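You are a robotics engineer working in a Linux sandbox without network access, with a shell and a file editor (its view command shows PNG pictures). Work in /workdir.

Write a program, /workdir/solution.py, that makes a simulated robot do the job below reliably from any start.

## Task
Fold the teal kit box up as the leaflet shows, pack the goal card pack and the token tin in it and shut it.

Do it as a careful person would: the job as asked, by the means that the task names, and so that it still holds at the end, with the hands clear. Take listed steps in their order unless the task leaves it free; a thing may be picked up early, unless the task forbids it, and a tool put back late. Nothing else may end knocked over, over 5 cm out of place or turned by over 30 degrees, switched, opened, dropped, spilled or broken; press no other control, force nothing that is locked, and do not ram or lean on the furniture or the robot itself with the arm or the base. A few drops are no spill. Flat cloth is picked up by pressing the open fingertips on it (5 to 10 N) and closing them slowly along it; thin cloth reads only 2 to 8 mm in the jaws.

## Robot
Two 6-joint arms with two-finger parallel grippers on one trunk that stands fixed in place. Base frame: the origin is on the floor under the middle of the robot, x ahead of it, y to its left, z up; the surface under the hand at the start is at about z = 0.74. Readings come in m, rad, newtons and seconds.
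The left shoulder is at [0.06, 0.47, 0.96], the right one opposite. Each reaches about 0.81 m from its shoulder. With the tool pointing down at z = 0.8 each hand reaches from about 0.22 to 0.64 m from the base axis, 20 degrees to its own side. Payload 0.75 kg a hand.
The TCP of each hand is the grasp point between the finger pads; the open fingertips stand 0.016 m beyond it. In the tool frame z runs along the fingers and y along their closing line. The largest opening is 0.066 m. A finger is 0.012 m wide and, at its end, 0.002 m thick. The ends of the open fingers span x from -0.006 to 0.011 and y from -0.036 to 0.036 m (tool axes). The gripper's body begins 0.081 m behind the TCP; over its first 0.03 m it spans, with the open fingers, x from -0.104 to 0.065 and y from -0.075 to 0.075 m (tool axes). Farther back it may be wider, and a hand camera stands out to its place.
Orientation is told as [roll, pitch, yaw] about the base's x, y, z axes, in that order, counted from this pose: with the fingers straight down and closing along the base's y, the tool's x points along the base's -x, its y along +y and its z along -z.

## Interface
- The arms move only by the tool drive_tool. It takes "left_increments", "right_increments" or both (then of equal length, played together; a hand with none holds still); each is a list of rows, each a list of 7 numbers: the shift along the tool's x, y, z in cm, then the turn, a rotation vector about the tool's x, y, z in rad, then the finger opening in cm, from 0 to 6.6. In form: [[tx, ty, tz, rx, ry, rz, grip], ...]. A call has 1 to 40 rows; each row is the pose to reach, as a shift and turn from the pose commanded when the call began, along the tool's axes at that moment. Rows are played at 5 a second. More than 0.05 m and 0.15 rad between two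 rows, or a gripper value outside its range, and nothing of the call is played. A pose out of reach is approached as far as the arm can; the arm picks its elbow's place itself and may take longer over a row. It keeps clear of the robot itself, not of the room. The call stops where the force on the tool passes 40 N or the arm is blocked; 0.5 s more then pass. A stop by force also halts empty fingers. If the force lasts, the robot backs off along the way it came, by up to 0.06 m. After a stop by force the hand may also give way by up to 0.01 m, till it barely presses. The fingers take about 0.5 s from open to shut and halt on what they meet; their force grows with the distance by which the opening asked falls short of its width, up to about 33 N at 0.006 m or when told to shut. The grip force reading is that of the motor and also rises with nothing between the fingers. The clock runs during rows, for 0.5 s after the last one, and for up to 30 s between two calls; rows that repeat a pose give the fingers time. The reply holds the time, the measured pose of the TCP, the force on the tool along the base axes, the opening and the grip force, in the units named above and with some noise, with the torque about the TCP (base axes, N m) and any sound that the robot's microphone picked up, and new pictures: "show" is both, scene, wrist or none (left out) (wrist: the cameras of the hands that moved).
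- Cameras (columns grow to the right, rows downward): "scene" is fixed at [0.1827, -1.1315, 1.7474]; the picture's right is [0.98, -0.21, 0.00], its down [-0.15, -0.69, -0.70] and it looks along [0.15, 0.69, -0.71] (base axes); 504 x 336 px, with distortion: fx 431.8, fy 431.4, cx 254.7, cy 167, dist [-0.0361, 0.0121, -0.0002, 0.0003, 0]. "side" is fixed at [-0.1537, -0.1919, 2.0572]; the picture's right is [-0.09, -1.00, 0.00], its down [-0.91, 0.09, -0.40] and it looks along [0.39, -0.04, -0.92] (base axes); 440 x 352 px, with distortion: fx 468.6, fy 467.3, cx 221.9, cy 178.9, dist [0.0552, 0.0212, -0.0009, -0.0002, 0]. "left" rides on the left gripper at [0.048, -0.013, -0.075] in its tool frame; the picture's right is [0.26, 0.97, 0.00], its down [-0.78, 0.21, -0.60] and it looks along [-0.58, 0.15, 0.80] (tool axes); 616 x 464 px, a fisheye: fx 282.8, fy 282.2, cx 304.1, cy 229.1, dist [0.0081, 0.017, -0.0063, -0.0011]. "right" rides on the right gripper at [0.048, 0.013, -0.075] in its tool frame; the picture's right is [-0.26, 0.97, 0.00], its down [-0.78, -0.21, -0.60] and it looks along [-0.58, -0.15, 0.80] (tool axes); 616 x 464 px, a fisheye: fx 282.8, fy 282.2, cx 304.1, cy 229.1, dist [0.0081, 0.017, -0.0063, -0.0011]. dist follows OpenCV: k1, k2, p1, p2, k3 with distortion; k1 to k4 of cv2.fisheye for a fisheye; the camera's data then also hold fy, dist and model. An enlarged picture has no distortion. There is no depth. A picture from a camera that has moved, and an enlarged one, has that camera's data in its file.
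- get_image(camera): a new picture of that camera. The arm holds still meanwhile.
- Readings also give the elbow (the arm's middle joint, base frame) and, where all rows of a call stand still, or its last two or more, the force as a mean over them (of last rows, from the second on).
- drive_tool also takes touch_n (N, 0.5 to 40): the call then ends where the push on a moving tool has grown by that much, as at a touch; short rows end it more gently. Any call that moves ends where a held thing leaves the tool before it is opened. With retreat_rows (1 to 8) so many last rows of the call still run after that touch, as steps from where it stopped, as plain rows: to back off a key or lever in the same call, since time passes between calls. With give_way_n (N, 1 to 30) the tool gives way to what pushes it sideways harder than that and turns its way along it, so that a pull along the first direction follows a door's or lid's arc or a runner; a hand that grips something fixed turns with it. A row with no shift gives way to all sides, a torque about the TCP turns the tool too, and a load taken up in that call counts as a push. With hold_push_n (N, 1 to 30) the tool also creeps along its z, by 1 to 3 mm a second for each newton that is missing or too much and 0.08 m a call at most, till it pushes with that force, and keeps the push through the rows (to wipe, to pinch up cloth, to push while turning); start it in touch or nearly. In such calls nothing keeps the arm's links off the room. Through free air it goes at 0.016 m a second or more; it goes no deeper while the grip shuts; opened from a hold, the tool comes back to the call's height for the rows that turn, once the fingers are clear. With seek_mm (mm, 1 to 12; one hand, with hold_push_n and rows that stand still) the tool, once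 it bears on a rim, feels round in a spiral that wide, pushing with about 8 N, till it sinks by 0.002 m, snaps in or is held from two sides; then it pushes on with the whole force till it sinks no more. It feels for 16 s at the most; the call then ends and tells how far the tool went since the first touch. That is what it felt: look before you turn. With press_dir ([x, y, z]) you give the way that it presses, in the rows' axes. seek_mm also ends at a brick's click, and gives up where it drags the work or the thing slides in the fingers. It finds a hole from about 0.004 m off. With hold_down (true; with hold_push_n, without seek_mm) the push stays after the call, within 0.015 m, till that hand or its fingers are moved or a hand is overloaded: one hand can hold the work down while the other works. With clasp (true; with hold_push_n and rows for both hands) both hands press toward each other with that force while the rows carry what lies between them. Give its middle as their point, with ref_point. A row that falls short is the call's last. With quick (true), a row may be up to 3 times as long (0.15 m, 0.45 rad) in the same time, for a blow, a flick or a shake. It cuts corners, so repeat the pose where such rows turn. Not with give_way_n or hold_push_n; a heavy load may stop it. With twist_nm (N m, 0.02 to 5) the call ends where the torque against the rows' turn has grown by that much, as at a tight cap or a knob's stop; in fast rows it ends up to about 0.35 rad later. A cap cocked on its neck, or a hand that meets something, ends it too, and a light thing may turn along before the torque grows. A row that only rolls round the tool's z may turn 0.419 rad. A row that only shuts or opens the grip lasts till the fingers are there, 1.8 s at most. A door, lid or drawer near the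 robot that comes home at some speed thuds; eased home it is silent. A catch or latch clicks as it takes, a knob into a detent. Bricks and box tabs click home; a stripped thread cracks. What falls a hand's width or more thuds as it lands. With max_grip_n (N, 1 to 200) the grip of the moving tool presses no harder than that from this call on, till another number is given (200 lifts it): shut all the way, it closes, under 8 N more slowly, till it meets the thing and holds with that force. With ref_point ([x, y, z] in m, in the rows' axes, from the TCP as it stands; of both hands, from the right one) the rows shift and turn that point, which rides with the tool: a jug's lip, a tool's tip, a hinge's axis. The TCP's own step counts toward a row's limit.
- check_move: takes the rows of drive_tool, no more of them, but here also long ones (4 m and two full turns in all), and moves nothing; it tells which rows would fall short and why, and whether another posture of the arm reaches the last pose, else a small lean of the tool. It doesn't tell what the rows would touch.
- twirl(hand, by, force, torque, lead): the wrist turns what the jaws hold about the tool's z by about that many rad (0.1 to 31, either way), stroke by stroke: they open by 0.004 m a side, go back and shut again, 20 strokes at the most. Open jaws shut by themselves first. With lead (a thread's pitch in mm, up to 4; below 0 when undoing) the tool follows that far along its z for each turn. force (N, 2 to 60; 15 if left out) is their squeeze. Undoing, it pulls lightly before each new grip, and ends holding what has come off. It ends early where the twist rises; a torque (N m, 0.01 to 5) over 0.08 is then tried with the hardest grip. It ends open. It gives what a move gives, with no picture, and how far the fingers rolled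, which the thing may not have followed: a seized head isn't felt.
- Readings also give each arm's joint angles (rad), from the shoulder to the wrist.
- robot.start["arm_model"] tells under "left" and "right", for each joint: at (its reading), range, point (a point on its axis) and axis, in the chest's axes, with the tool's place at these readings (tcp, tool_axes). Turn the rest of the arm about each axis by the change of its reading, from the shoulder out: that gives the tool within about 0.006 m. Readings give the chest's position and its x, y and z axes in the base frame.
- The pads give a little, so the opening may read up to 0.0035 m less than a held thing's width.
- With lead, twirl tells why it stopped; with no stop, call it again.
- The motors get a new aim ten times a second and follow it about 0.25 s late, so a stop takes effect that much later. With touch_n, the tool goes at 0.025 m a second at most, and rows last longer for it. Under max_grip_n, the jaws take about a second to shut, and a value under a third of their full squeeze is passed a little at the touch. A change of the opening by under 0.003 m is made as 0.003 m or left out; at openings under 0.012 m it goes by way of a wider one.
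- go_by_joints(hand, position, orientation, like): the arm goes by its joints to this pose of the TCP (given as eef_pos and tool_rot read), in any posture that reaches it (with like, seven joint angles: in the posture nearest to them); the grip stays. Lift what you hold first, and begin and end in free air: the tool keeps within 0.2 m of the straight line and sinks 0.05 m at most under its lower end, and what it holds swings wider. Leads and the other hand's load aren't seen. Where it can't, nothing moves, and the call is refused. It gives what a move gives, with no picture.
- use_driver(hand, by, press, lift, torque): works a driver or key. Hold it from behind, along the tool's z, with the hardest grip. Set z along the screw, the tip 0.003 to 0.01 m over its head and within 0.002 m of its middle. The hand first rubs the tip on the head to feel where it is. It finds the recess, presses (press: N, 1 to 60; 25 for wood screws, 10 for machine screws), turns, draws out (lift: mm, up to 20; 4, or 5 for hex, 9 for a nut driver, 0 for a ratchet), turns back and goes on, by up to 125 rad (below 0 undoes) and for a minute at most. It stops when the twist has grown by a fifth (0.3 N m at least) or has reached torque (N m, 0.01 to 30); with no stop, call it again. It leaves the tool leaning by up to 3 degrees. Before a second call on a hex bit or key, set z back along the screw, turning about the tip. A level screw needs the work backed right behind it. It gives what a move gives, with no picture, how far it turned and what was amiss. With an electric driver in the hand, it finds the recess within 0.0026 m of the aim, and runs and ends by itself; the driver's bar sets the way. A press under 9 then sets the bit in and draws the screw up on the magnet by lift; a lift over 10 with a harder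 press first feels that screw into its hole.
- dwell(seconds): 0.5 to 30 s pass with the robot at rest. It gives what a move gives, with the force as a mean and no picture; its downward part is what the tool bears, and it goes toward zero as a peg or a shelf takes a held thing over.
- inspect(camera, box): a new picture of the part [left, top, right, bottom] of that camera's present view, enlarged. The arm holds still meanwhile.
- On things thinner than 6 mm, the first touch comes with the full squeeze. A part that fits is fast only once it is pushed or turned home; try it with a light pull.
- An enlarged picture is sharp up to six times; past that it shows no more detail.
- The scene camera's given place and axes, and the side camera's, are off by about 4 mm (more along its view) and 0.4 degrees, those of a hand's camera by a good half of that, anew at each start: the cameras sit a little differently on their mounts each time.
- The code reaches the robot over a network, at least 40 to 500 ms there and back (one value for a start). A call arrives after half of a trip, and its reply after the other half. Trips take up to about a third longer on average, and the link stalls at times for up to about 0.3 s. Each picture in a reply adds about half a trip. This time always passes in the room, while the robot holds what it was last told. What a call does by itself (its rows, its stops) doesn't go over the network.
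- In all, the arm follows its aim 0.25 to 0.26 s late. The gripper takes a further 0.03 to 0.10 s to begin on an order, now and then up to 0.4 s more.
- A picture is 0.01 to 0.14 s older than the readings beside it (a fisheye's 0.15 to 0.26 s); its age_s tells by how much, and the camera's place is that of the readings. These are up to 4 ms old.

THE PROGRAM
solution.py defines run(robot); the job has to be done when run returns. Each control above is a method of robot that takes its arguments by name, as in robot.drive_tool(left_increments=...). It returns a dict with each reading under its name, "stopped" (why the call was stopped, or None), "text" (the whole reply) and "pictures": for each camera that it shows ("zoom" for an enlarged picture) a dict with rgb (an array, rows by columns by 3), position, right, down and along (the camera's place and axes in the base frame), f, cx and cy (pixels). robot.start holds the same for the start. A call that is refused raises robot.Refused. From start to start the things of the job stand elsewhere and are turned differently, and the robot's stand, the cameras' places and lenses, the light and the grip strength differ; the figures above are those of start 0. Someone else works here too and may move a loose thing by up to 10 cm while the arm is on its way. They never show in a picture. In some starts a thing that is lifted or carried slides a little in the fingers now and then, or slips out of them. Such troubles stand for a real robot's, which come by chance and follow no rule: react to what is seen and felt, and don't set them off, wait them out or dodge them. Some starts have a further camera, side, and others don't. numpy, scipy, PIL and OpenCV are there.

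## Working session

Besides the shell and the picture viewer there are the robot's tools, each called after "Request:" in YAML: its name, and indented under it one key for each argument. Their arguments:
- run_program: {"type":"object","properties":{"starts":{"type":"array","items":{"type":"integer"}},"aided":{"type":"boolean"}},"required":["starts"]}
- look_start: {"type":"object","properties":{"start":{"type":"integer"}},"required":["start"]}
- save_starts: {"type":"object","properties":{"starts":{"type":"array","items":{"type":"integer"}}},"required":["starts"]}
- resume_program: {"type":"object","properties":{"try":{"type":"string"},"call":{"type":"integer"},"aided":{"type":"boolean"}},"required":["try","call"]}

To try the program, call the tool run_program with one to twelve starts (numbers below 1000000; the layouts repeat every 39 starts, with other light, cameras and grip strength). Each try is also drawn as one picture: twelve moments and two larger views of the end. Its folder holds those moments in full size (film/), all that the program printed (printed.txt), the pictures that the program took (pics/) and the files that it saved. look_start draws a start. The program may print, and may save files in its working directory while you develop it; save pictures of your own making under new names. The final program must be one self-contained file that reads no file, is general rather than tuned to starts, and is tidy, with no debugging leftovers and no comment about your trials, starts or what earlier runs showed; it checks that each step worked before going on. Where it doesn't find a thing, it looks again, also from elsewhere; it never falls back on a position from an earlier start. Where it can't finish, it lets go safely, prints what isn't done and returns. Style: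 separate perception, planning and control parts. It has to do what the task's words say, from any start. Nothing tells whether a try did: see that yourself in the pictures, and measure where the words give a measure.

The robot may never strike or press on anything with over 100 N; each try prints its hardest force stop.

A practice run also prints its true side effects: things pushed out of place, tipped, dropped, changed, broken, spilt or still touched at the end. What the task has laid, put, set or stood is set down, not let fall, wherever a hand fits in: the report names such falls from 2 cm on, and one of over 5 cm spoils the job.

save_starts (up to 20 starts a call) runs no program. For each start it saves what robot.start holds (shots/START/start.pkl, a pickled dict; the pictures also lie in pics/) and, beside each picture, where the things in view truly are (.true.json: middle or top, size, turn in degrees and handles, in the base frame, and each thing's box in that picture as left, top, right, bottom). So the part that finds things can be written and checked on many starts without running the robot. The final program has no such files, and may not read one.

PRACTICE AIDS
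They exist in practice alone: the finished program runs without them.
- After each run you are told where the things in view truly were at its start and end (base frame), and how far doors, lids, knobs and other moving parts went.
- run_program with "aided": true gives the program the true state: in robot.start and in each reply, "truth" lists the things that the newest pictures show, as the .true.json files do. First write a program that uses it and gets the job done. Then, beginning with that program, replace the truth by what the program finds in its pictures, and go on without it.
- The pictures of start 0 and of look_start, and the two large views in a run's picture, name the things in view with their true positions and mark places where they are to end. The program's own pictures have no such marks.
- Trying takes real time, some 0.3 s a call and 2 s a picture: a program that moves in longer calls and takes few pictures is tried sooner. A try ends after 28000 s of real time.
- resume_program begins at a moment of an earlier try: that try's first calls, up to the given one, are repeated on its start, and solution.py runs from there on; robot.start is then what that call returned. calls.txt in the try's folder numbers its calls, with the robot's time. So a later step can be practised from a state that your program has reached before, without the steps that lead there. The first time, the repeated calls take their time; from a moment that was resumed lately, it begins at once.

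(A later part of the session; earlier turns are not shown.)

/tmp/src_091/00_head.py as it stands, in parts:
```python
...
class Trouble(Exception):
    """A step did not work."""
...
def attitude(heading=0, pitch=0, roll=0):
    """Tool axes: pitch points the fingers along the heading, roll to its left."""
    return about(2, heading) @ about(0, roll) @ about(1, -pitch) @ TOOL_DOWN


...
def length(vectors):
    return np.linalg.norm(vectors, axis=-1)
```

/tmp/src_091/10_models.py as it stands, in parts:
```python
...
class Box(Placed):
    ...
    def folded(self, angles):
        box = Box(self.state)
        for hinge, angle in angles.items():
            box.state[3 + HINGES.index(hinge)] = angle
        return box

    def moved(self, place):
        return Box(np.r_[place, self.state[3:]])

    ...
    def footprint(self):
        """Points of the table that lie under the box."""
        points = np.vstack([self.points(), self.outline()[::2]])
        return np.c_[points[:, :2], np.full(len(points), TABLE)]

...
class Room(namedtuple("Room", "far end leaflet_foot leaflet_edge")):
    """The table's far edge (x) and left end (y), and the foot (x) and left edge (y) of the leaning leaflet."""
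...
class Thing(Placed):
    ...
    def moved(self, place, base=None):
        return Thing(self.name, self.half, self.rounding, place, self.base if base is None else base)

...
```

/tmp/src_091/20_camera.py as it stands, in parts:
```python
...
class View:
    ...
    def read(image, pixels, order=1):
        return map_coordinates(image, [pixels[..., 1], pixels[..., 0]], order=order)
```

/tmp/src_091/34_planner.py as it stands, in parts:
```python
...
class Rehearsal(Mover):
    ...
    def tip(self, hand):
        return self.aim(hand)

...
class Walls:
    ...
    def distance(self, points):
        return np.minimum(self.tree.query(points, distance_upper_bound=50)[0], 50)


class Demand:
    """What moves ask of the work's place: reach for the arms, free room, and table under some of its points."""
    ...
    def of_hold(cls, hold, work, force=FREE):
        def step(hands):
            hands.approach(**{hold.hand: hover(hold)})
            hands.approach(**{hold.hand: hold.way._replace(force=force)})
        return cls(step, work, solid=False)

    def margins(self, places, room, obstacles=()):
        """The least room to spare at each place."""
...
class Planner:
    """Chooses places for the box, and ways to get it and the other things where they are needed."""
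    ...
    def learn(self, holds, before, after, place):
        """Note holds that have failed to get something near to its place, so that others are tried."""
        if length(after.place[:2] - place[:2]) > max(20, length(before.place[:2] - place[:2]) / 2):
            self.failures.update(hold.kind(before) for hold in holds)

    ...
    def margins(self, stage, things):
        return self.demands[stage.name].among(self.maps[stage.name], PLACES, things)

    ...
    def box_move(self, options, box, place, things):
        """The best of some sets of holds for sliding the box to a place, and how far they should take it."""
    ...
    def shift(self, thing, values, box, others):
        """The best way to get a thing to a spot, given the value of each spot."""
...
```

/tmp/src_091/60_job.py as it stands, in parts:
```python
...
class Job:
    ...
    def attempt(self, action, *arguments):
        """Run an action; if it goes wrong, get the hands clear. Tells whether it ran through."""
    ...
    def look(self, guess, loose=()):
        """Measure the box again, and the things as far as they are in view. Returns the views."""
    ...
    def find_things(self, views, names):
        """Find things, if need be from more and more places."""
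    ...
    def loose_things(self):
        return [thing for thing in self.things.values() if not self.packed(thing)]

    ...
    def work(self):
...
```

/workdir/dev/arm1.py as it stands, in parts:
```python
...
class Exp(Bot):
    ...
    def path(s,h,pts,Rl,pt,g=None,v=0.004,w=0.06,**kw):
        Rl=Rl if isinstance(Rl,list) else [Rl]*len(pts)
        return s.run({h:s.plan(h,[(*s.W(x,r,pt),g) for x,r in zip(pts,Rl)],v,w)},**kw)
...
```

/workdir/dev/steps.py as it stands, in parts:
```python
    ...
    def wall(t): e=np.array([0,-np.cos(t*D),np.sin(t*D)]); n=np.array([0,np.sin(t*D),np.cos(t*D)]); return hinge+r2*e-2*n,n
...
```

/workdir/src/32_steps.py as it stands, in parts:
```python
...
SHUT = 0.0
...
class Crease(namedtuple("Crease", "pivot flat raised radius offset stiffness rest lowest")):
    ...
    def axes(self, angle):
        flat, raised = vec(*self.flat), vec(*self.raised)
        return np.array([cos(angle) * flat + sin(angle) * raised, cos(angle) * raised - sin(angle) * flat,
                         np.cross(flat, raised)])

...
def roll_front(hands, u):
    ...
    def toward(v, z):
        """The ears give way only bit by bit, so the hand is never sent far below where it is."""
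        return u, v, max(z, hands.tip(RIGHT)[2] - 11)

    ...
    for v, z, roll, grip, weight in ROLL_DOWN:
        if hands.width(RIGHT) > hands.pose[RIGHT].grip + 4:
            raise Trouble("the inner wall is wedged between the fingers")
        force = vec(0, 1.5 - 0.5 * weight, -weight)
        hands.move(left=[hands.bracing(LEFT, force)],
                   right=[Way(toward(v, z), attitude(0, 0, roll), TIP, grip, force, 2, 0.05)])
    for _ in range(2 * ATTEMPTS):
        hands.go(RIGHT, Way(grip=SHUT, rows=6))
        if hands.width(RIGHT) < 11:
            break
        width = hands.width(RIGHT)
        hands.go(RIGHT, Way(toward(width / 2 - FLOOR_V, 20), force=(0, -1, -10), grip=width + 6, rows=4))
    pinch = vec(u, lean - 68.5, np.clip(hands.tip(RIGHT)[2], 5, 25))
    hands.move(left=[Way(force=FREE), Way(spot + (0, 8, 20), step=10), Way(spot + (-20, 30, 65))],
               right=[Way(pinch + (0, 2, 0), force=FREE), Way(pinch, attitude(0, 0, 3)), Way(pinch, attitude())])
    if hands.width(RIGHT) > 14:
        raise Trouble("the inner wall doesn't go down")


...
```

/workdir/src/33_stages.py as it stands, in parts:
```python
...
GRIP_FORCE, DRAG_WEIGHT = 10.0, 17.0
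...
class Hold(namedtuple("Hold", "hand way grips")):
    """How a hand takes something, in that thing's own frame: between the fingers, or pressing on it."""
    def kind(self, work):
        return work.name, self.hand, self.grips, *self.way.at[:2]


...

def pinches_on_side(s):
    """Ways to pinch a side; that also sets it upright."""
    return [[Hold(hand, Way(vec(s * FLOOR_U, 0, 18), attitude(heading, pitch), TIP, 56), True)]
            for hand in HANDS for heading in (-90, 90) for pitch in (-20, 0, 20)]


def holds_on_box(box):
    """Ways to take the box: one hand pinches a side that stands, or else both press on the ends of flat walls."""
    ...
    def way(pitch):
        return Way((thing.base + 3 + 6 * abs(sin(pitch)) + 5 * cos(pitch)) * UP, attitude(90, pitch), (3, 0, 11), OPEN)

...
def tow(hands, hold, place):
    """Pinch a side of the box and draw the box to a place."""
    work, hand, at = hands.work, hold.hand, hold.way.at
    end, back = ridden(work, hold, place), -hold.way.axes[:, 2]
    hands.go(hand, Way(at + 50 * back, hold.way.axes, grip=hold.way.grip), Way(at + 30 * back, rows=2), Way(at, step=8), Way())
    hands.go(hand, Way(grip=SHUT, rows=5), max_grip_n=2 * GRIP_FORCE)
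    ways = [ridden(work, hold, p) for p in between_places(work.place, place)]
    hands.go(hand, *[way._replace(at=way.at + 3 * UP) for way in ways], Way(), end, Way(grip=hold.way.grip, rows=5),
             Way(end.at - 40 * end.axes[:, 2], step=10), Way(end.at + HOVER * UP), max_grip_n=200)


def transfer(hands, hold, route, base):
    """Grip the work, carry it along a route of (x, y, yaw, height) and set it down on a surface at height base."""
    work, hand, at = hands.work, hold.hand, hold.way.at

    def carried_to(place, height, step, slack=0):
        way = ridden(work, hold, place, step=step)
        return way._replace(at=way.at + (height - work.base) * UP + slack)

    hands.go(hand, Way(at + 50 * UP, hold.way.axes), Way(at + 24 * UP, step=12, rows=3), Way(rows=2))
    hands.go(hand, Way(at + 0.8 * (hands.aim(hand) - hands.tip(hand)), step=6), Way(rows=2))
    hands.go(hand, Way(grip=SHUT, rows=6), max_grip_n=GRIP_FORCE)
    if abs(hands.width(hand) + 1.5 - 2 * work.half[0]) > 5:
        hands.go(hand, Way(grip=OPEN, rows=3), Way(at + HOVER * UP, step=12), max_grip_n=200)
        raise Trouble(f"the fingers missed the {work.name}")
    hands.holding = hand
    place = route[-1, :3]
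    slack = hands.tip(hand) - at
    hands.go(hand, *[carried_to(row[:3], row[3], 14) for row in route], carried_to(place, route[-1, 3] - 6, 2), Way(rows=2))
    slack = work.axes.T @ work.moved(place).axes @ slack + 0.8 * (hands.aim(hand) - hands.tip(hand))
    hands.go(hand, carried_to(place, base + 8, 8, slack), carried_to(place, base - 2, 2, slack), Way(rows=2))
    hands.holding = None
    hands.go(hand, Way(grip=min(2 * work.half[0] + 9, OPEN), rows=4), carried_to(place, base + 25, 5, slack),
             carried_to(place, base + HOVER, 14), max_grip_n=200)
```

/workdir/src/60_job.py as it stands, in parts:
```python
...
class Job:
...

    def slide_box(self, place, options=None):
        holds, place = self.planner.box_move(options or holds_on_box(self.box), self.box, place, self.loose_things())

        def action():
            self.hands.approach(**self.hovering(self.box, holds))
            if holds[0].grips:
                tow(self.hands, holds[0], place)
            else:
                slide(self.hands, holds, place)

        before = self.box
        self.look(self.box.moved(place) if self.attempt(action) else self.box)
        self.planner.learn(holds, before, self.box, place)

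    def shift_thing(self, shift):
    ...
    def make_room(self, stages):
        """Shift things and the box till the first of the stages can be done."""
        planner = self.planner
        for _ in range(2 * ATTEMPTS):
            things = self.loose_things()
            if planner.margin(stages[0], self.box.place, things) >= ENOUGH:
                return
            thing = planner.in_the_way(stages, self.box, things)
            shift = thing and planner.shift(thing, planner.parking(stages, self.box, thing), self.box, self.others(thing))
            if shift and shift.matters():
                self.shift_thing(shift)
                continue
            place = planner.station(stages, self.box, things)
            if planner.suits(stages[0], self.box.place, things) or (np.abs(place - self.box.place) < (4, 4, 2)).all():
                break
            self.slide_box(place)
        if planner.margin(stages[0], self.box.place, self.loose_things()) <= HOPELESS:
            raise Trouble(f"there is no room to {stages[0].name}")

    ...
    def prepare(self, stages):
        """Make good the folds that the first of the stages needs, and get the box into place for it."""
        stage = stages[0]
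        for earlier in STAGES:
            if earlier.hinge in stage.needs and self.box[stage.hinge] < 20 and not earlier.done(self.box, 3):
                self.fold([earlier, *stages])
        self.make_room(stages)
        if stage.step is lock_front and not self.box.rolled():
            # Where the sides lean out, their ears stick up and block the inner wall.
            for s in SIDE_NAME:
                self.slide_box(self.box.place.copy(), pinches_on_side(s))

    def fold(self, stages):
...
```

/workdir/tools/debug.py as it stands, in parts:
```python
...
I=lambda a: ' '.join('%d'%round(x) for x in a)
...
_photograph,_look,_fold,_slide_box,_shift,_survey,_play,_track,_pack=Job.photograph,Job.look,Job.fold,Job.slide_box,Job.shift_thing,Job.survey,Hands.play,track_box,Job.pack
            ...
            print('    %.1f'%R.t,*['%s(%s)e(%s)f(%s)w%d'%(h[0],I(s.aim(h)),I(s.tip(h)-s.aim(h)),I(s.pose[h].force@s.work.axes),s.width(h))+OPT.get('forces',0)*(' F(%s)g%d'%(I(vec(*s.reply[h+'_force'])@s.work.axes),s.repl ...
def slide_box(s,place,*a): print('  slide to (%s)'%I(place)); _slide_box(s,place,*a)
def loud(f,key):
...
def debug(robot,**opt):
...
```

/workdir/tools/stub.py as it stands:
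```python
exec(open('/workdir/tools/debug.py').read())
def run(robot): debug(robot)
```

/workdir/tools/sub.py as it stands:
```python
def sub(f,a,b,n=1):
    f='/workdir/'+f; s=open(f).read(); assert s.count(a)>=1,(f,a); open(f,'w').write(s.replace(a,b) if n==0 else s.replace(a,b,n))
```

```bash
cd /workdir && sed -n 135,352p src/34_planner.py | awk '/def box_move/{skip=1} /def parking/{skip=0} !skip'
```

```text
def risk(margin):
    """What little room to spare takes off a plan's score."""
    return 2 * np.maximum(6 - margin, 0)


class Shift(namedtuple("Shift", "score thing hold place base")):
    """A planned shift: the thing (turned as the hold needs it), and the place and height where it ends."""

    def matters(self):
        change = self.place - self.thing.place
        return length(change[:2]) > 15 or (abs(change[2]) > 15 and not self.thing.round)


class Planner:
    """Chooses places for the box, and ways to get it and the other things where they are needed."""

    def __init__(self, room):
        self.room, self.demands, self.maps, self.failures = room, {}, {}, Counter()
        box = Box()
        for stage in STAGES:
            self.demands[stage.name] = Demand(stage.act, box, stage.supports)
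            self.maps[stage.name] = self.demands[stage.name].margins(PLACES, room)
            box = stage.expected(box)

    def learn(self, holds, before, after, place):
        """Note holds that have failed to get something near to its place, so that others are tried."""
        if length(after.place[:2] - place[:2]) > max(20, length(before.place[:2] - place[:2]) / 2):
            self.failures.update(hold.kind(before) for hold in holds)

    def distrust(self, hold, work):
        return 9 * self.failures[hold.kind(work)]

    def margins(self, stage, things):
        return self.demands[stage.name].among(self.maps[stage.name], PLACES, things)

    def margin(self, stage, place, things):
        return self.demands[stage.name].margins(place[None], self.room, things)[0]

    def suits(self, stage, place, things):
        """Whether the box can stay where it is."""
        margin = self.margin(stage, place, things)
        return margin >= min(ENOUGH, self.margins(stage, things).max() - 8) and margin > HOPELESS

    def station(self, stages, box, things):
        """A place that suits the first stage and as many as possible of those after it, with a free way to it."""
        score = self.margins(stages[0], things)
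        wanted = min(14, score.max() - 3)
        for stage in stages[1:]:
            both = np.minimum(score, self.margins(stage, things))
            if both.max() < wanted:
                break
            score = both
        score = np.minimum(score, 26) - 0.02 * length(PLACES[:, :2] - box.place[:2]) - 0.08 * np.abs(PLACES[:, 2])
        outline = box.moved((0, 0, 0)).outline()[::3]
        outline = np.vstack([outline, outline * (1, 1, 0) + TABLE * UP])

        def way_there(i):
            swept = carried(outline, between_places(box.place, PLACES[i], 20)[1:])
            return min(self.room.clearance(swept).min(), *[thing.distance(swept).min() - 6 for thing in things], 0)

        place = PLACES[max(np.argsort(-score)[:80], key=lambda i: score[i] + way_there(i))]
        around = place + np.array(list(product((0, -4, 4, -8, 8), (0, -4, 4, -8, 8), (0, -3, 3))))
        return around[np.minimum(self.demands[stages[0].name].margins(around, self.room, things), 10).argmax()]

    def in_the_way(self, stages, box, things):
        """The thing that lies on the box or leaves too little room for one of the stages, if any."""
        for thing in things:
            if thing.distance(box.footprint()).min() < 0:
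                return thing
        for stage in stages:
            free = self.maps[stage.name].max()
            if things and self.margins(stage, things).max() < min(free - 6, 3):
                return min(things, key=lambda thing: self.margins(stage, [thing]).max())
        return None

    def parking(self, stages, box, thing):
        """For each spot, how well a thing there keeps out of the way of the stages."""
        clouds = [box.footprint()]
        for i, stage in enumerate(stages):
            if not self.suits(stage, box.place, []):
                box = box.moved(self.station(stages[i:], box, []))
            clouds.append(carried(self.demands[stage.name].low, box.place[None])[0])
        tree = cKDTree(np.vstack(clouds)[:, :2])
        rims = carried(thing.rim(count=12), SPOTS)[..., :2]
        return np.minimum(tree.query(rims)[0].min(1), tree.query(SPOTS[:, :2])[0] - min(thing.half)) / 2 - 4

    def shift(self, thing, values, box, others):
        """The best way to get a thing to a spot, given the value of each spot."""
        obstacles = [Walls(box), *others]
        flat = thing.moved((0, 0, 0), 0)
        values = np.minimum(np.minimum(values, 14), self.lying(flat, SPOTS, box, others))
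        spots, values = SPOTS[values > 2 * HOPELESS], values[values > 2 * HOPELESS]
        options = []
        for hold in grips_on(thing) + holds_on_top(thing) * int(thing.base == 0):
            demand, starts = Demand.of_hold(hold, thing), alike(thing, thing.place)
            at_starts = demand.margins(starts, self.room, obstacles)
            if at_starts.max() > HOPELESS:
                at_spots = demand.margins(spots, self.room, obstacles)
                for start, at_start in zip(starts, at_starts):
                    turns = np.abs(wrap(spots[:, 2] - start[2]))
                    gains = values - 0.012 * length(spots[:, :2] - start[:2]) - 0.03 * turns - 0.04 * tilt(hold) \
                        - 6 * (not hold.grips) - 99 * (turns > (130 if hold.grips else 65)) - self.distrust(hold, thing)
                    scores = gains - risk(np.minimum(at_spots, at_start))
                    options += [(scores[i], gains[i], hold, demand, start, toward(start, spots[i]))
                                for i in np.argsort(-scores)[:8] if min(at_spots[i], at_start) > HOPELESS]
        best = None
        for score, gain, hold, demand, start, place in sorted(options, key=lambda option: -option[0])[:400]:
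            if best and best.score >= score:
                break
            margin = self.on_the_way(thing.moved(start), hold, demand, place, box, others)
            score = min(score, gain - risk(margin))
            if margin > HOPELESS and (not best or score > best.score):
                best = Shift(score, thing.moved(start), hold, place, 0.0)
        return best

    def on_the_way(self, thing, hold, demand, place, box, others):
        """The least room that a thing and the hand have to spare while it is shifted."""
        flat = thing.moved((0, 0, 0), 0)
        if hold.grips:
            path, obstacles = self.route(thing.place, place, box, others)[::2, :3], [Walls(box, 50)]
            room = self.room.clearance(carried(flat.outline(), path)).min(1)
        else:
            path, obstacles = between_places(thing.place, place, 25), [Walls(box), *others]
            room = self.lying(flat, path, box, others)
        return min(demand.margins(path, self.room, obstacles).min(), 3 * (room.min() - min(room[0], 0)) + 10)

    def lying(self, thing, places, box, others):
        """The room that a thing would have round it on the table."""
        rims = carried(thing.moved((0, 0, 0)).outline()[48::3], places)
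        return np.min([self.room.clearance(rims), self.room.support(rims) - 10,
                       *[obstacle.distance(rims) - 14 for obstacle in (Walls(box, 0), *others)]], 0).min(1)

    @staticmethod
    def berth(thing, box, others):
        """A thing's place in the box, which is its usual one unless something lies there, and the gap round it."""
        reach, usual = vec(69, 52) - thing.half, vec(BERTHS[thing.name], 0)
        spots = np.array([usual, *product(*(np.linspace(-r, r, 15) for r in reach))])
        places = np.c_[box.to_base(np.c_[spots, np.zeros(len(spots))])[:, :2], np.full(len(spots), box.place[2])]
        rims = carried(thing.moved((0, 0, 0), 0).outline(), places)
        gaps = np.min([np.full(len(spots), 8.0), *[other.distance(rims).min(1) for other in others]], 0)
        best = (gaps - 0.02 * length(spots - usual)).argmax()
        return places[best], gaps[best]

    def packings(self, thing, target, box, others):
        """Holds that can set a thing down at its target in the box: margin, hold and place."""
        obstacles, inside = [Walls(box), *others], thing.moved(target, CARD)
        places = alike(thing, target)
        for hold, inside_hold in zip(grips_on(thing), grips_on(inside)):
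            demand = Demand.of_hold(inside_hold, inside)
            margins = demand.margins(places, self.room, obstacles)
            yield from ((margin, hold, place) for margin, place in zip(margins, places) if margin > -6)

    def packing(self, thing, target, box, others):
        """The best way to pack a thing from where it lies."""
        best, starts = None, alike(thing, thing.place)
        for margin, hold, place in self.packings(thing, target, box, others):
            demand = Demand.of_hold(hold, thing)
            for start, at_start in zip(starts, demand.margins(starts, self.room, [Walls(box), *others])):
                end = toward(start, place)
                score = min(margin + 6, at_start, 20) - 0.02 * abs(end[2] - start[2]) - 0.04 * tilt(hold) - self.distrust(hold, thing)
                if score > (best.score if best else HOPELESS):
                    score = min(score, self.on_the_way(thing.moved(start), hold, demand, end, box, others))
                if score > (best.score if best else HOPELESS):
                    best = Shift(score, thing.moved(start), hold, end, CARD)
        return best

    def staging(self, thing, target, box, others):
        """For each spot, how well a thing could be packed from there."""
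        values, flat, at_spots = np.full(len(SPOTS), -99.0), thing.moved((0, 0, 0), 0), {}
        for margin, hold, place in list(self.packings(flat, target, box, others)):
            if id(hold) not in at_spots:
                at_spots[id(hold)] = Demand.of_hold(hold, flat).margins(SPOTS, self.room, [Walls(box), *others])
            turns = np.abs(wrap(SPOTS[:, 2] - place[2]))
            values = np.maximum(values, np.minimum(at_spots[id(hold)] - 8, margin + 6) - 99 * (turns > 95))
        values = values.reshape(-1, 12)
        return np.max([np.roll(values, k, 1) for k in range(0, 12, 1 if thing.round else 6)], 0).ravel()

    def route(self, start, end, box, others):
        """Rows of (x, y, yaw, height) that keep a carried thing low, and clear of the leaflet, the lid and all else."""
        corners, yaw = [start, end], (start[2] + end[2]) / 2
        bend = vec(self.room.leaflet_foot - 95, self.room.leaflet_edge + 90, yaw)
        u, v, _ = box.to_own((*start[:2], TABLE))
        if min(start[1], end[1]) < bend[1] - 60 and max(start[0], end[0]) > bend[0] + 30:
            corners.insert(1, bend)
        elif v > 30 and u > FLOOR_U and length(end[:2] - box.place[:2]) < FLOOR_U:
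            corners[1:1] = [vec(*box.to_base((PASSING, at, 0))[:2], start[2]) for at in (max(v - 30, 20), 20)]
        places = np.vstack([between_places(a, b, 14) for a, b in zip(corners, corners[1:])])
        points = np.vstack([box.points(), box.outline(), *[other.outline() for other in others]])
        points = points[points[:, 2] < TABLE + 50]
        near = length(places[:, None, :2] - points[:, :2]) < 78
        return np.c_[places, 11 + np.where(near, points[:, 2] - TABLE, 0).max(1)]


def tilt(hold):
    return np.arccos(-hold.way.axes[2, 2]) / DEG
```

```bash
cd /workdir && awk '/^2 raise/{s=1} /^4 turn/{s=0} s' runs/091_start7/out.txt | cut -c1-170; awk '$1>=104 && $1<=133' runs/091_start7/trace.txt | grep -v attempt | cut -c1-130
```

```text
2 raise the near side
  slide to (404 -4 18)
  185 see (404 -4 18) moved (0 0 0) true(401 -3 18 z1 t0) s96
  act m29 more 0
  232 see (415 0 24) moved (11 4 6) true(412 0 24 z1 t0) Ns=58/57 s95
  act m18 more 0
   keys 256.2 [('stopped in row 2 (right hand)', 'the force on the tool passed its limit at 40 N (the readings')]
Trying again: stopped in row 2 (right hand): the force on the tool passed its limit at 40 N (the readings are from after the stop); the commanded pose is now the measured
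  272 see (435 14 31) moved (20 14 7) true(432 14 31 z1 t0) Ns=82/81 s88
3 turn in the far back ear
  token tin left grip p27 (548 46 210)>(260 -80 150) m-13
  313 see (273 164 29) moved (-162 150 -3) true(215 40 -21 z1 t3) Ffe=-6/6 s56
  320 see (217 40 -20) moved (13 -6 2) true(215 40 -21 z1 t3) bw=8/0 Ffe=-4/6 s79
   now (353 -35 0) own (154 -23 0) true (351 -36 38) z0
  token tin right grip p0 (353 -35 0)>(280 -240 0) m11
  354 see (217 39 -20) moved (1 0 0) true(215 40 -21 z2 t4) bw=11/0 lid=10/21 Ffe=4/6 s80
   now (278 -241 0) own (154 -242 0) true (276 -242 39) z0
  slide to (376 10 12)
  hover 90>95 d14
   keys 378.7 [('stopped in row 9 (left hand)', 'the force on the tool passed its limit at 40 N (the readings')]
Trying again: stopped in row 9 (left hand): the force on the tool passed its limit at 40 N (the readings are from after the stop); the commanded pose is now the measured 
  395 see (223 36 -20) moved (6 -3 0) true(223 38 -21 z5 t10) bw=13/0 lid=12/22 Fs=90/82 s79
  slide to (376 10 12)
   keys 409.5 [('stopped in row 9 (left hand)', 'the force on the tool passed its limit at 40 N (the readings')]
Trying again: stopped in row 9 (left hand): the force on the tool passed its limit at 40 N (the readings are from after the stop); the commanded pose is now the measured 
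  426 see (231 46 -20) moved (8 10 0) true(227 37 -21 z6 t12) bw=14/0 lid=11/23 flap=-6/1 Fs=91/81 s78
  slide to (376 10 12)
   keys 440.9 [('stopped in row 12 (right hand)', 'the force on the tool passed its limit at 40 N (the readings')]
Trying again: stopped in row 12 (right hand): the force on the tool passed its limit at 40 N (the readings are from after the stop); the commanded pose is now the measure
  457 see (272 34 3) moved (41 -12 22) true(269 34 2 z2 t0) bw=2/-2 s93
  slide to (376 10 12)
  hover 93>99 d11
  480 see (376 11 12) moved (0 1 0) true(373 11 12 z1 t0) s93
  act m26 more 0
  516 see (376 10 12) moved (0 -1 0) true(373 11 12 z1 t0) Fbe=87/86 s93
104 278.5 action l(0 -18 85)e(-1 1 -1)f(0 0 0)w63 F(4 -9 2)g0 r(389 198 215)e(-1 0 2)f(0 0 0)w65 F(-6 -1 0)g0
105 280.8 transfer l(0 0 34)e(2 -1 -4)f(0 0 0)w63 F(2 -4 2)g0
106 282.7 transfer l(-1 1 13)e(1 2 -1)f(0 0 0)w63 F(4 -9 3)g0
107 289.3 transfer l(-1 1 13)e(1 3 -1)f(0 0 0)w55 F(3 -5 3)g8
109 299.0 transfer l(312 -36 15)e(-3 5 2)f(0 0 0)w18 F(-1 -5 2)g0
110 301.2 transfer l(318 -38 8)e(-4 2 3)f(0 0 0)w2 F(-2 -14 7)g12
111 305.9 transfer l(312 -36 85)e(0 1 2)f(0 0 0)w62 F(1 1 -4)g0
116 327.8 action l(-43 355 215)e(0 -1 1)f(0 0 0)w65 F(6 -4 0)g0 r(0 0 83)e(0 1 1)f(0 0 0)w65 F(-4 -4 1)g0
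117 330.0 transfer r(0 0 32)e(0 -1 -2)f(0 0 0)w65 F(1 2 3)g0
118 331.9 transfer r(0 1 9)e(0 -2 -1)f(0 0 0)w65 F(0 -1 3)g0
119 334.5 transfer r(0 1 9)e(0 -2 -3)f(0 0 0)w52 F(-2 -2 3)g8
120 340.8 transfer r(-72 -205 13)e(0 0 -1)f(0 0 0)w52 F(1 1 3)g9
121 343.0 transfer r(-72 -206 4)e(0 -1 0)f(0 0 0)w52 F(0 1 6)g7
122 347.3 transfer r(-72 -205 83)e(1 0 -1)f(0 0 0)w63 F(0 1 -5)g0
129 370.1 action l(84 13 93)e(1 0 0)f(0 0 0)w65 F(-5 4 1)g0 r(211 -305 215)e(0 0 1)f(0 0 0)w66 F(4 5 0)g0
130 372.9 tow l(84 0 18)e(2 0 0)f(0 0 0)w55 F(-4 4 4)g0
131 376.3 tow l(84 0 18)e(1 -2 0)f(0 0 0)w2 F(-1 2 2)g20
132 378.7 tow l(230 72 93)e(-138 -75 -77)f(0 0 0)w2 F(2 -1 6)g32 STOP stopped in row 9 (left hand): th
```

```bash
cd /workdir && python3 - <<'E'
import re,glob,collections
C=collections.defaultdict(list)
for r in sorted(glob.glob('runs/083_start*')+glob.glob('runs/091_start*')):
    names=re.findall(r'^  (token tin|goal card pack) \w+ grip',open(r+'/out.txt').read(),re.M)
    L=open(r+'/trace.txt').read().split('\n'); k=-1
    for i,l in enumerate(L):
        if ' transfer ' in l and ' action ' in L[i-1] and i+2<len(L):
            m=re.search(r'\(([^)]*)\)e\([^)]*\)f\([^)]*\)w(\d+)',L[i+2]); 
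            t=float(l.split()[1]); C[r[5:]].append(m[2])
    C[r[5:]].append(''.join(n[0] for n in names))
for k,v in C.items(): print(k,*v,end=' | ')
E
grep -h " tow " runs/091*/trace.txt | grep -o "w[0-9]* F([^)]*)g[12][0-9]" | cut -d' ' -f1 | sort | uniq -c; sed -n '/^def find_thing/,/^def /p' src/26_scene.py
```

```text
083_start13 55 55 52 ggt | 083_start14 55 52 55 52 52 gtgtt | 083_start16 55 52 56 52 52 gtggtt | 083_start17 55 52 0 52 gttt | 083_start19 55 52 52 gtt | 083_start2 55 52 gt | 083_start3 55 55 55 52 gggt | 083_start6 55 52 gt | 083_start7 55 52 gt | 083_start9 52 55 55 52 tggtt | 091_start11  | 091_start14 55 52 55 52 52 gtgtt | 091_start16 55 52 55 52 52 gtggtt | 091_start18 55 52 gt | 091_start19 55 52 52 ggtt | 091_start4 52 55 55 66 52 52 tggttt | 091_start5 52 55 55 52 0 52 tggttt | 091_start7 55 52 55 52 ttgt | 091_start8 52 52 55 55 52 52 ttggtt | 091_start9 52 52 56 55 55 55 52 52 ttgggggtt |       1 w0
      7 w1
    129 w2
def find_thing(views, thing, box, room, near=None):
    """Find a thing on the table or in the box, or only near its last place; None if it isn't clearly seen."""
    maps = [thing_colour(view, thing) for view in views]
    if near:
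        xs, ys = (np.arange(-near, near + 1, 3.0) + c for c in thing.place[:2])
    else:
        xs, ys = np.arange(170, room.far, 3.0), np.arange(-560, room.end, 3.0)
    place = vec(*spot_thing(views, maps, thing, xs, ys), 0)
    on_box = thing.moved(place, 0).distance(box.points()).min() < -1
    thing = thing.moved(place, CARD * on_box)
    for step, reach, turn, count, width in ((6, 6, 15, 6, 6), (2, 3, 4, 3, 4), (0.7, 3, 1.3, 3, 3)):
        shifts = np.arange(-reach, reach + 1) * step
        turns = [0] if thing.round else np.arange(-count, count + 1) * turn
        places = place + np.array(list(product(shifts, shifts, turns)))
        steps, weights = np.sum([rim_agreement(view, like, thing, places, width, box)
                                 for view, like in zip(views, maps)], 0)
        best = (steps - 0.4 * weights).argmax()
        place = places[best]
    return thing.moved(place) if steps[best] > 0.55 * weights[best] and weights[best] > 28 else None
```

```bash
cd /workdir && python3 - <<'E'
import sys; sys.path.insert(0,'tools')
from sub import sub
f='src/32_steps.py'
sub(f,'hands.tip(RIGHT)[2] - 11)','hands.tip(RIGHT)[2] - 15)')
sub(f,'''        if hands.width(RIGHT) < 11:
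            break
        width = hands.width(RIGHT)
''','''        width = hands.width(RIGHT)
        if width < 11:
            break
''')
sub(f,'''    pinch = vec(u, lean - 68.5, np.clip(hands.tip(RIGHT)[2], 5, 25))
''','''    if hands.tip(RIGHT)[2] > 36:
        raise Trouble("the inner wall doesn't pass the ears")
    pinch = vec(u, lean - 68.5, np.clip(hands.tip(RIGHT)[2], 5, 25))
''')
f='src/33_stages.py'
sub(f,'''def pinches_on_side(s):
    """Ways to pinch a side; that also sets it upright."""
    return [[Hold(hand, Way(vec(s * FLOOR_U, 0, 18), attitude(heading, pitch), TIP, 56), True)]
            for hand in HANDS for heading in (-90, 90) for pitch in (-20, 0, 20)]
''','''def pinches_on_side(s, offsets=(0,), leans=(0,)):
    """Ways to pinch a side, at offsets along it and with the wrist leant inward; that also sets it upright."""
    return [[Hold(hand, Way(vec(s * FLOOR_U, v, 18), attitude(90 * f, pitch, -s * f * lean), TIP, 56), True)]
            for hand, f, pitch, v, lean in product(HANDS, (-1, 1), (-20, 0, 20), offsets, leans)]
''')
sub(f,'''    hands.go(hand, Way(grip=SHUT, rows=5), max_grip_n=2 * GRIP_FORCE)
''','''    if length(hands.tip(hand) - at) > 15:
        raise Trouble("the fingers don't get to the side of the box")
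    hands.go(hand, Way(grip=SHUT, rows=5), max_grip_n=2 * GRIP_FORCE)
''')
sub(f,'if abs(hands.width(hand) + 1.5 - 2 * work.half[0]) > 5:','if not -6 < hands.width(hand) - 2 * work.half[0] < 0.7:')
sub(f,'raise Trouble(f"the fingers missed the {work.name}")','raise Trouble(f"the fingers haven\'t got the {work.name} alone")')
f='src/34_planner.py'
sub(f,'''            self.failures.update(hold.kind(before) for hold in holds)
''','''            self.blame(holds, before)

    def blame(self, holds, work):
        self.failures.update(hold.kind(work) for hold in holds)
''')
sub(f,'if thing.distance(box.footprint()).min() < 0:','if thing.distance(box.footprint()).min() < -8:')
f='src/60_job.py'
sub(f,'''    def slide_box(self, place, options=None):
        holds, place = self.planner.box_move(options or holds_on_box(self.box), self.box, place, self.loose_things())

        def action():
''','''    def slide_box(self, place, options):
        """Slide the box toward a place by the best of some sets of holds. Tells whether the move ran through."""
        holds, place = self.planner.box_move(options, self.box, place, self.loose_things())

        def action():
''')
sub(f,'''        before = self.box
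        self.look(self.box.moved(place) if self.attempt(action) else self.box)
        self.planner.learn(holds, before, self.box, place)
''','''        before, ran = self.box, self.attempt(action)
        self.look(self.box.moved(place) if ran else self.box)
        self.planner.learn(holds, before, self.box, place, ran)
        return ran

    def straighten_sides(self):
        """Pinch the sides upright: where they lean out, their ears stick up and block the inner wall."""
        for s, name in SIDE_NAME.items():
            pinches = pinches_on_side(s, (0, 25, -25), (0, 14))
            for _ in range(ATTEMPTS - 1):
                if self.slide_box(self.box.place.copy(), pinches) and self.box[name + " side"] > 73:
                    break
''')
sub(f,'self.slide_box(place)\n','self.slide_box(place, holds_on_box(self.box))\n')
sub(f,'''            # Where the sides lean out, their ears stick up and block the inner wall.
            for s in SIDE_NAME:
                self.slide_box(self.box.place.copy(), pinches_on_side(s))
''','''            self.straighten_sides()
''')
sub(f,'''        self.attempt(action)
        self.find_things(self.look(self.box), [thing.name])
        self.planner.learn([hold], thing, self.things[thing.name], shift.place)''','''        ran = self.attempt(action)
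        self.find_things(self.look(self.box), [thing.name])
        self.planner.learn([hold], thing, self.things[thing.name], shift.place, ran)''')
f='src/34_planner.py'
sub(f,'''    def learn(self, holds, before, after, place):
        """Note holds that have failed to get something near to its place, so that others are tried."""
        if length(after.place[:2] - place[:2]) > max(20, length(before.place[:2] - place[:2]) / 2):
            self.blame(holds, before)

    def blame(self, holds, work):
        self.failures.update(hold.kind(work) for hold in holds)
''','''    def learn(self, holds, before, after, place, ran):
        """Note holds that have failed to get something near to its place, so that others are tried."""
        if not ran or length(after.place[:2] - place[:2]) > max(20, length(before.place[:2] - place[:2]) / 2):
            self.failures.update(hold.kind(before) for hold in holds)
''')
sub('tools/debug.py',"print('  slide to (%s)'%I(place)); _slide_box(s,place,*a)","print('  slide to (%s)'%I(place)); return _slide_box(s,place,*a)")
E
cat > /tmp/t3.py <<'E'
exec(open('/workdir/tools/lib.py').read())
room=Room(590,326,374,-154); P=Planner(room)
for place in ((306,-2,-18),(300,0,0),(290,0,10),(390,-15,-10)):
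  box=Box(place).folded({'lid':22,'far side':82,'near side':72,'inner wall':54}|dict.fromkeys(FRONT_EARS,80)|dict.fromkeys(BACK_EARS,85))
  for s in (1,-1):
    t=time.time(); (h,),_=P.box_move(pinches_on_side(s,(0,25,-25),(0,14)),box,box.place.copy(),[])
    print(place,s,h.hand,h.way.at,h.way.axes[:,2].round(2).tolist(),Demand.of_hold(h,box).margins(box.place[None],room),'%.1fs'%(time.time()-t))
E
python3 /tmp/t3.py; cat tools/flow.py | head -40
```

```text
(306, -2, -18) 1 left [84. 25. 18.] [0.0, 0.0, -1.0] [16.9] 0.1s
(306, -2, -18) -1 left [-84.  25.  18.] [-0.23, -0.34, -0.91] [10.3] 0.1s
(300, 0, 0) 1 left [84.  0. 18.] [0.0, 0.0, -1.0] [24.7] 0.1s
(300, 0, 0) -1 left [-84.   0.  18.] [-0.24, -0.0, -0.97] [-9.9] 0.1s
(290, 0, 10) 1 left [84.  0. 18.] [0.0, 0.0, -1.0] [38.9] 0.1s
(290, 0, 10) -1 right [-84. -25.  18.] [-0.23, 0.34, -0.91] [-11.7] 0.1s
(390, -15, -10) 1 right [84.  0. 18.] [0.24, -0.0, -0.97] [17.3] 0.1s
(390, -15, -10) -1 left [-84.   0.  18.] [0.0, 0.0, -1.0] [42.1] 0.1s
"""planner flow with ideal execution"""
exec(open('/workdir/tools/lib.py').read()); exec(open('/workdir/tools/fake.py').read())
import os
I=lambda a:' '.join('%d'%round(x) for x in a)
for n in map(int,sys.argv[1:]):
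    J=Job(Fake(n)); J.room=room0(n); P=J.planner=Planner(J.room); J.box=Box(place_of(truth0(n)['teal kit box'])); J.things={t.name:t for t in things0(n)}; out=[]; t0=time.time(); rng=np.random.default_rng(n)
    def slide_box(place,options=None):
        holds,place=P.box_move(options or holds_on_box(J.box),J.box,place,J.loose_things())
        sw=carried(J.box.moved((0,0,0)).outline()[::2],between_places(J.box.place,place,10)[1:]); d=min([99]+[t.distance(sw).min() for t in J.loose_things()]); dr=J.room.clearance(sw).min()+12
        m=min(Demand.of_hold(h,J.box,dragging(J.box,h,place)).margins(between_places(J.box.place,place,20),J.room,J.loose_things()).min() for h in holds)
        if os.environ.get('H') and m<0:
            for h in holds:
                D=Demand.of_hold(h,J.box,dragging(J.box,h,place)); pa=between_places(J.box.place,place,30); tn=about(2,pa[:,2])[:,None]
                print(' ',I(J.box.place),'>',I(place),h.hand,I(h.way.at),h.way.axes[:,2].round(1),'reach',I(np.min([reach_margin(k,carried(t,pa),tn@a).min(1) for k,(t,a) in D.poses.items()],0)),'| body',I(body_clearance(carried(D.commanded,pa)).min(1)),'| room',I(J.room.clearance(carried(D.cloud,pa)).min(1)),'| th',I(D.among(np.full(len(pa),50.),pa,J.loose_things())))
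        out.append('>'+('(sw%d)'%d if d<3 else '')+('(RM%d)'%dr if dr<8 else '')+('(h%d)'%m if m<2 else '')); b=J.box.moved(place+rng.normal(0,1,3)*(2,2,.7)); J.things.update({t.name:t.riding(J.box,b) for t in J.things.values() if J.packed(t)}); J.box=b
    def shift_thing(x):
        m=P.on_the_way(x.thing,x.hold,Demand.of_hold(x.hold,x.thing),x.place,J.box,J.others(x.thing)); out.append('[%s%s%s%s%s]'%(x.thing.name[0],x.hold.hand[0],'P'*(not x.hold.grips)+'%d'%tilt(x.hold),'m%d'%m if m<3 else '','' if x.base else ' '+I(x.place[:2]/10))); J.things[x.thing.name]=x.thing.moved(x.place,x.base)
    _st=shift_thing
    def shift_thing(x):
        D=Demand.of_hold(x.hold,x.thing); path=P.route(x.thing.place,x.place,J.box,J.others(x.thing))[::2,:3]
        if os.environ.get('V') and x.base: print(' box',I(J.box.place),x.thing.name[0],I(x.thing.place),'own',I(J.box.to_own(x.thing.origin)[:2]),'>',I(x.place),'z',x.hold.way.axes[:,2].round(2),'\n   room',I(D.margins(path,J.room)),'| walls',I(D.among(np.full(len(path),50.),path,[Walls(J.box,50)])),'| thing',I(J.room.clearance(carried(x.thing.moved((0,0,0)).outline(),path)).min(1)))
        _st(x)
    J.slide_box,J.shift_thing=slide_box,shift_thing
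    try:
        for i,st in enumerate(STAGES):
            if st.goals:
                J.prepare(STAGES[i:]); m=P.margin(st,J.box.place,J.loose_things())
                out.append(' %d%s'%(i,':m%d'%m if m<8 else '')); J.box=st.expected(J.box)
            else: out.append(' pack'); J.pack(STAGES[i:])
    except Trouble as e: out.append('FAIL '+str(e))
    print(n,''.join(out),'%.0fs'%(time.time()-t0),flush=True)
```

```bash
cd /workdir && python3 - <<'E'
import sys; sys.path.insert(0,'tools')
from sub import sub
sub('src/60_job.py','(0, 25, -25), (0, 14))','(0, 25, -25), (0, 14, 26))')
sub('tools/flow.py',"J.box=b\n","J.box=b; return True\n")
E
sed -i 's/(0,14))/(0,14,26))/' /tmp/t3.py; python3 /tmp/t3.py | grep " -1 "; bash tools/par.sh tools/flow.py 2>&1 | cut -c1-260
```

```text
(306, -2, -18) -1 left [-84.  25.  18.] [-0.44, -0.0, -0.9] [16.3] 0.1s
(300, 0, 0) -1 left [-84.   0.  18.] [-0.44, -0.0, -0.9] [1.] 0.1s
(290, 0, 10) -1 right [-84. -25.  18.] [-0.41, 0.34, -0.84] [-2.8] 0.1s
(390, -15, -10) -1 left [-84.   0.  18.] [0.0, 0.0, -1.0] [42.1] 0.1s
0 > 0> 1> 2 3:m6> 4 5> 6> 7>>> 8>(h0) 9> 10 11 12 pack>[gr27][tl27] 14 5s
1 > 0> 1>(h-7) 2 3:m5> 4 5> 6>(h-1) 7>>> 8> 9> 10 11 12 pack>[grP35 52 -14][gr0][tl14] 14 9s
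2 > 0> 1> 2> 3> 4> 5> 6> 7>>> 8> 9> 10 11 12 pack>[gr27][tl40] 14 7s
3 [gl40 60 6]> 0> 1> 2 3> 4 5> 6> 7>>> 8:m6>(h-6) 9> 10 11 12 pack>[gl40 46 -6][gr0][tl14] 14 12s
4 [tr50 30 -30][gr0 32 -40]> 0> 1> 2> 3>> 4> 5> 6>> 7>>> 8> 9> 10 11> 12 pack>[gr0][tr0] 14 7s
5 [tr50 28 -34][gr14m1 30 -44]> 0> 1>>>(h-7) 2>(h-5) 3:m6>> 4> 5> 6>> 7>>> 8:m-2> 9> 10 11> 12 pack>[gr0][tr14] 14 8s
6 > 0 1> 2 3> 4> 5> 6> 7>> 8> 9> 10 11 12 pack>[grP35 52 -14][gr0][tl27]> 14 10s
7 > 0 1> 2 3> 4> 5> 6> 7>> 8> 9> 10 11 12 pack>[grP35m0 52 -14][gr0][tl27]> 14 9s
8 [tl50 56 12][gr0 32 -36]> 0> 1> 2> 3:m6>> 4> 5> 6>> 7>>> 8:m0> 9> 10 11> 12 pack>[gr0][tl50m-5 46 14][tl0] 14 11s
9 [tl50 56 22][gl40 52 -6]> 0:m7> 1> 2>(sw2) 3:m2> 4> 5>(sw1) 6:m-2>(h-2) 7>(RM7)>(RM7)> 8:m-4> 9> 10 11> 12 pack>[gl40 46 6][gl0][tl50m-7 42 28][tl14] 14 23s
10 [gr27m-4 30 -30]> 0> 1>(h-4) 2>(h-6) 3> 4:m7 5> 6>(h-7) 7>>> 8:m5> 9> 10 11> 12 pack>[gr0][tl14] 14 5s
11 > 0 1> 2 3> 4 5> 6> 7>> 8> 9> 10 11 12 pack>[grP35 52 -14][gr0][tl27] 14 8s
12 > 0 1> 2 3 4> 5> 6> 7>> 8> 9> 10 11 12 pack>[gl27 54 18][gl0][tr27]> 14 13s
13 > 0> 1>(h-3) 2> 3> 4:m2> 5> 6:m6> 7>> 8:m7> 9> 10 11 12 pack>[gl40 52 14][gl0m-1][tr14] 14 20s
14 [tl50 58 14]>(h-8) 0> 1> 2 3:m6> 4> 5> 6> 7>>> 8:m7> 9> 10 11 12 pack>[glP35 48 10][gl14][tl14 50 6][tl14] 14 15s
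15 [gr27 36 -34][tl27 58 10]> 0> 1> 2> 3> 4 5> 6> 7>>> 8> 9> 10 11 12 pack>[gr0][tl27 52 10][tl14] 14 12s
16 [gr14m-8 30 -32][tl50 54 -4]> 0> 1> 2> 3:m5> 4> 5> 6> 7>>> 8:m-1> 9> 10 11> 12 pack>[gr0][tl50m1 46 2][tl14] 14 10s
17 > 0 1> 2 3> 4 5> 6 7>>> 8> 9> 10 11 12 pack>[gr14][tr40 54 -8][tr14]> 14 11s
18 > 0 1> 2 3> 4 5> 6> 7>> 8> 9> 10 11 12 pack>[grP35 56 -22][gr0][tr14]> 14 11s
19 > 0> 1>(h-7) 2:m7 3:m7> 4> 5> 6:m3>(h-4) 7>(h-4)>> 8:m5>(h0) 9> 10 11 12 pack>[glP14 50 12][gl14][tl14 50 24][tl14] 14 16s
```

```bash
cd /workdir && ls && wc -l src/*.py && cat tools/build.py && cat tools/stub.py
```

```text
dev
pics
runs
shots
solution.py
src
start0
tools
view
    86 src/00_head.py
   305 src/10_models.py
    21 src/12_hand.py
    90 src/20_camera.py
   193 src/22_tracker.py
    42 src/24_calib.py
   101 src/26_scene.py
    76 src/30_mover.py
   397 src/32_steps.py
   187 src/33_stages.py
   352 src/34_planner.py
    30 src/36_views.py
   224 src/50_control.py
   263 src/60_job.py
  2367 total
import glob,ast,re,sys
parts=[open(f).read().strip('\n') for f in sorted(glob.glob('/workdir/src/[0-8]*.py'))]
src='\n\n\n'.join(parts)+'\n'
out=sys.argv[1] if len(sys.argv)>1 else '/workdir/solution.py'
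open(out,'w').write(src)
tree=ast.parse(src)
defs=set()
for n in ast.walk(tree):
    if isinstance(n,(ast.FunctionDef,ast.ClassDef)): defs.add(n.name)
for n in tree.body:
    if isinstance(n,ast.Assign):
        for t in n.targets:
            for x in ast.walk(t):
                if isinstance(x,ast.Name): defs.add(x.id)
    if isinstance(n,(ast.Import,ast.ImportFrom)):
        for a in n.names: defs.add(a.asname or a.name)
words=re.findall(r'\w+',src)
from collections import Counter
c=Counter(words)
print('lines',src.count('\n'),'unused',[d for d in defs if c[d]<2 and not d.startswith('__') and d!='run'])
print('long',[(i+1,len(l)) for i,l in enumerate(src.split('\n')) if len(l)>120])
names=Counter(n.name for n in tree.body if isinstance(n,(ast.FunctionDef,ast.ClassDef)))
print('twice',[n for n,k in names.items() if k>1])
exec(open('/workdir/tools/debug.py').read())
def run(robot): debug(robot)
```

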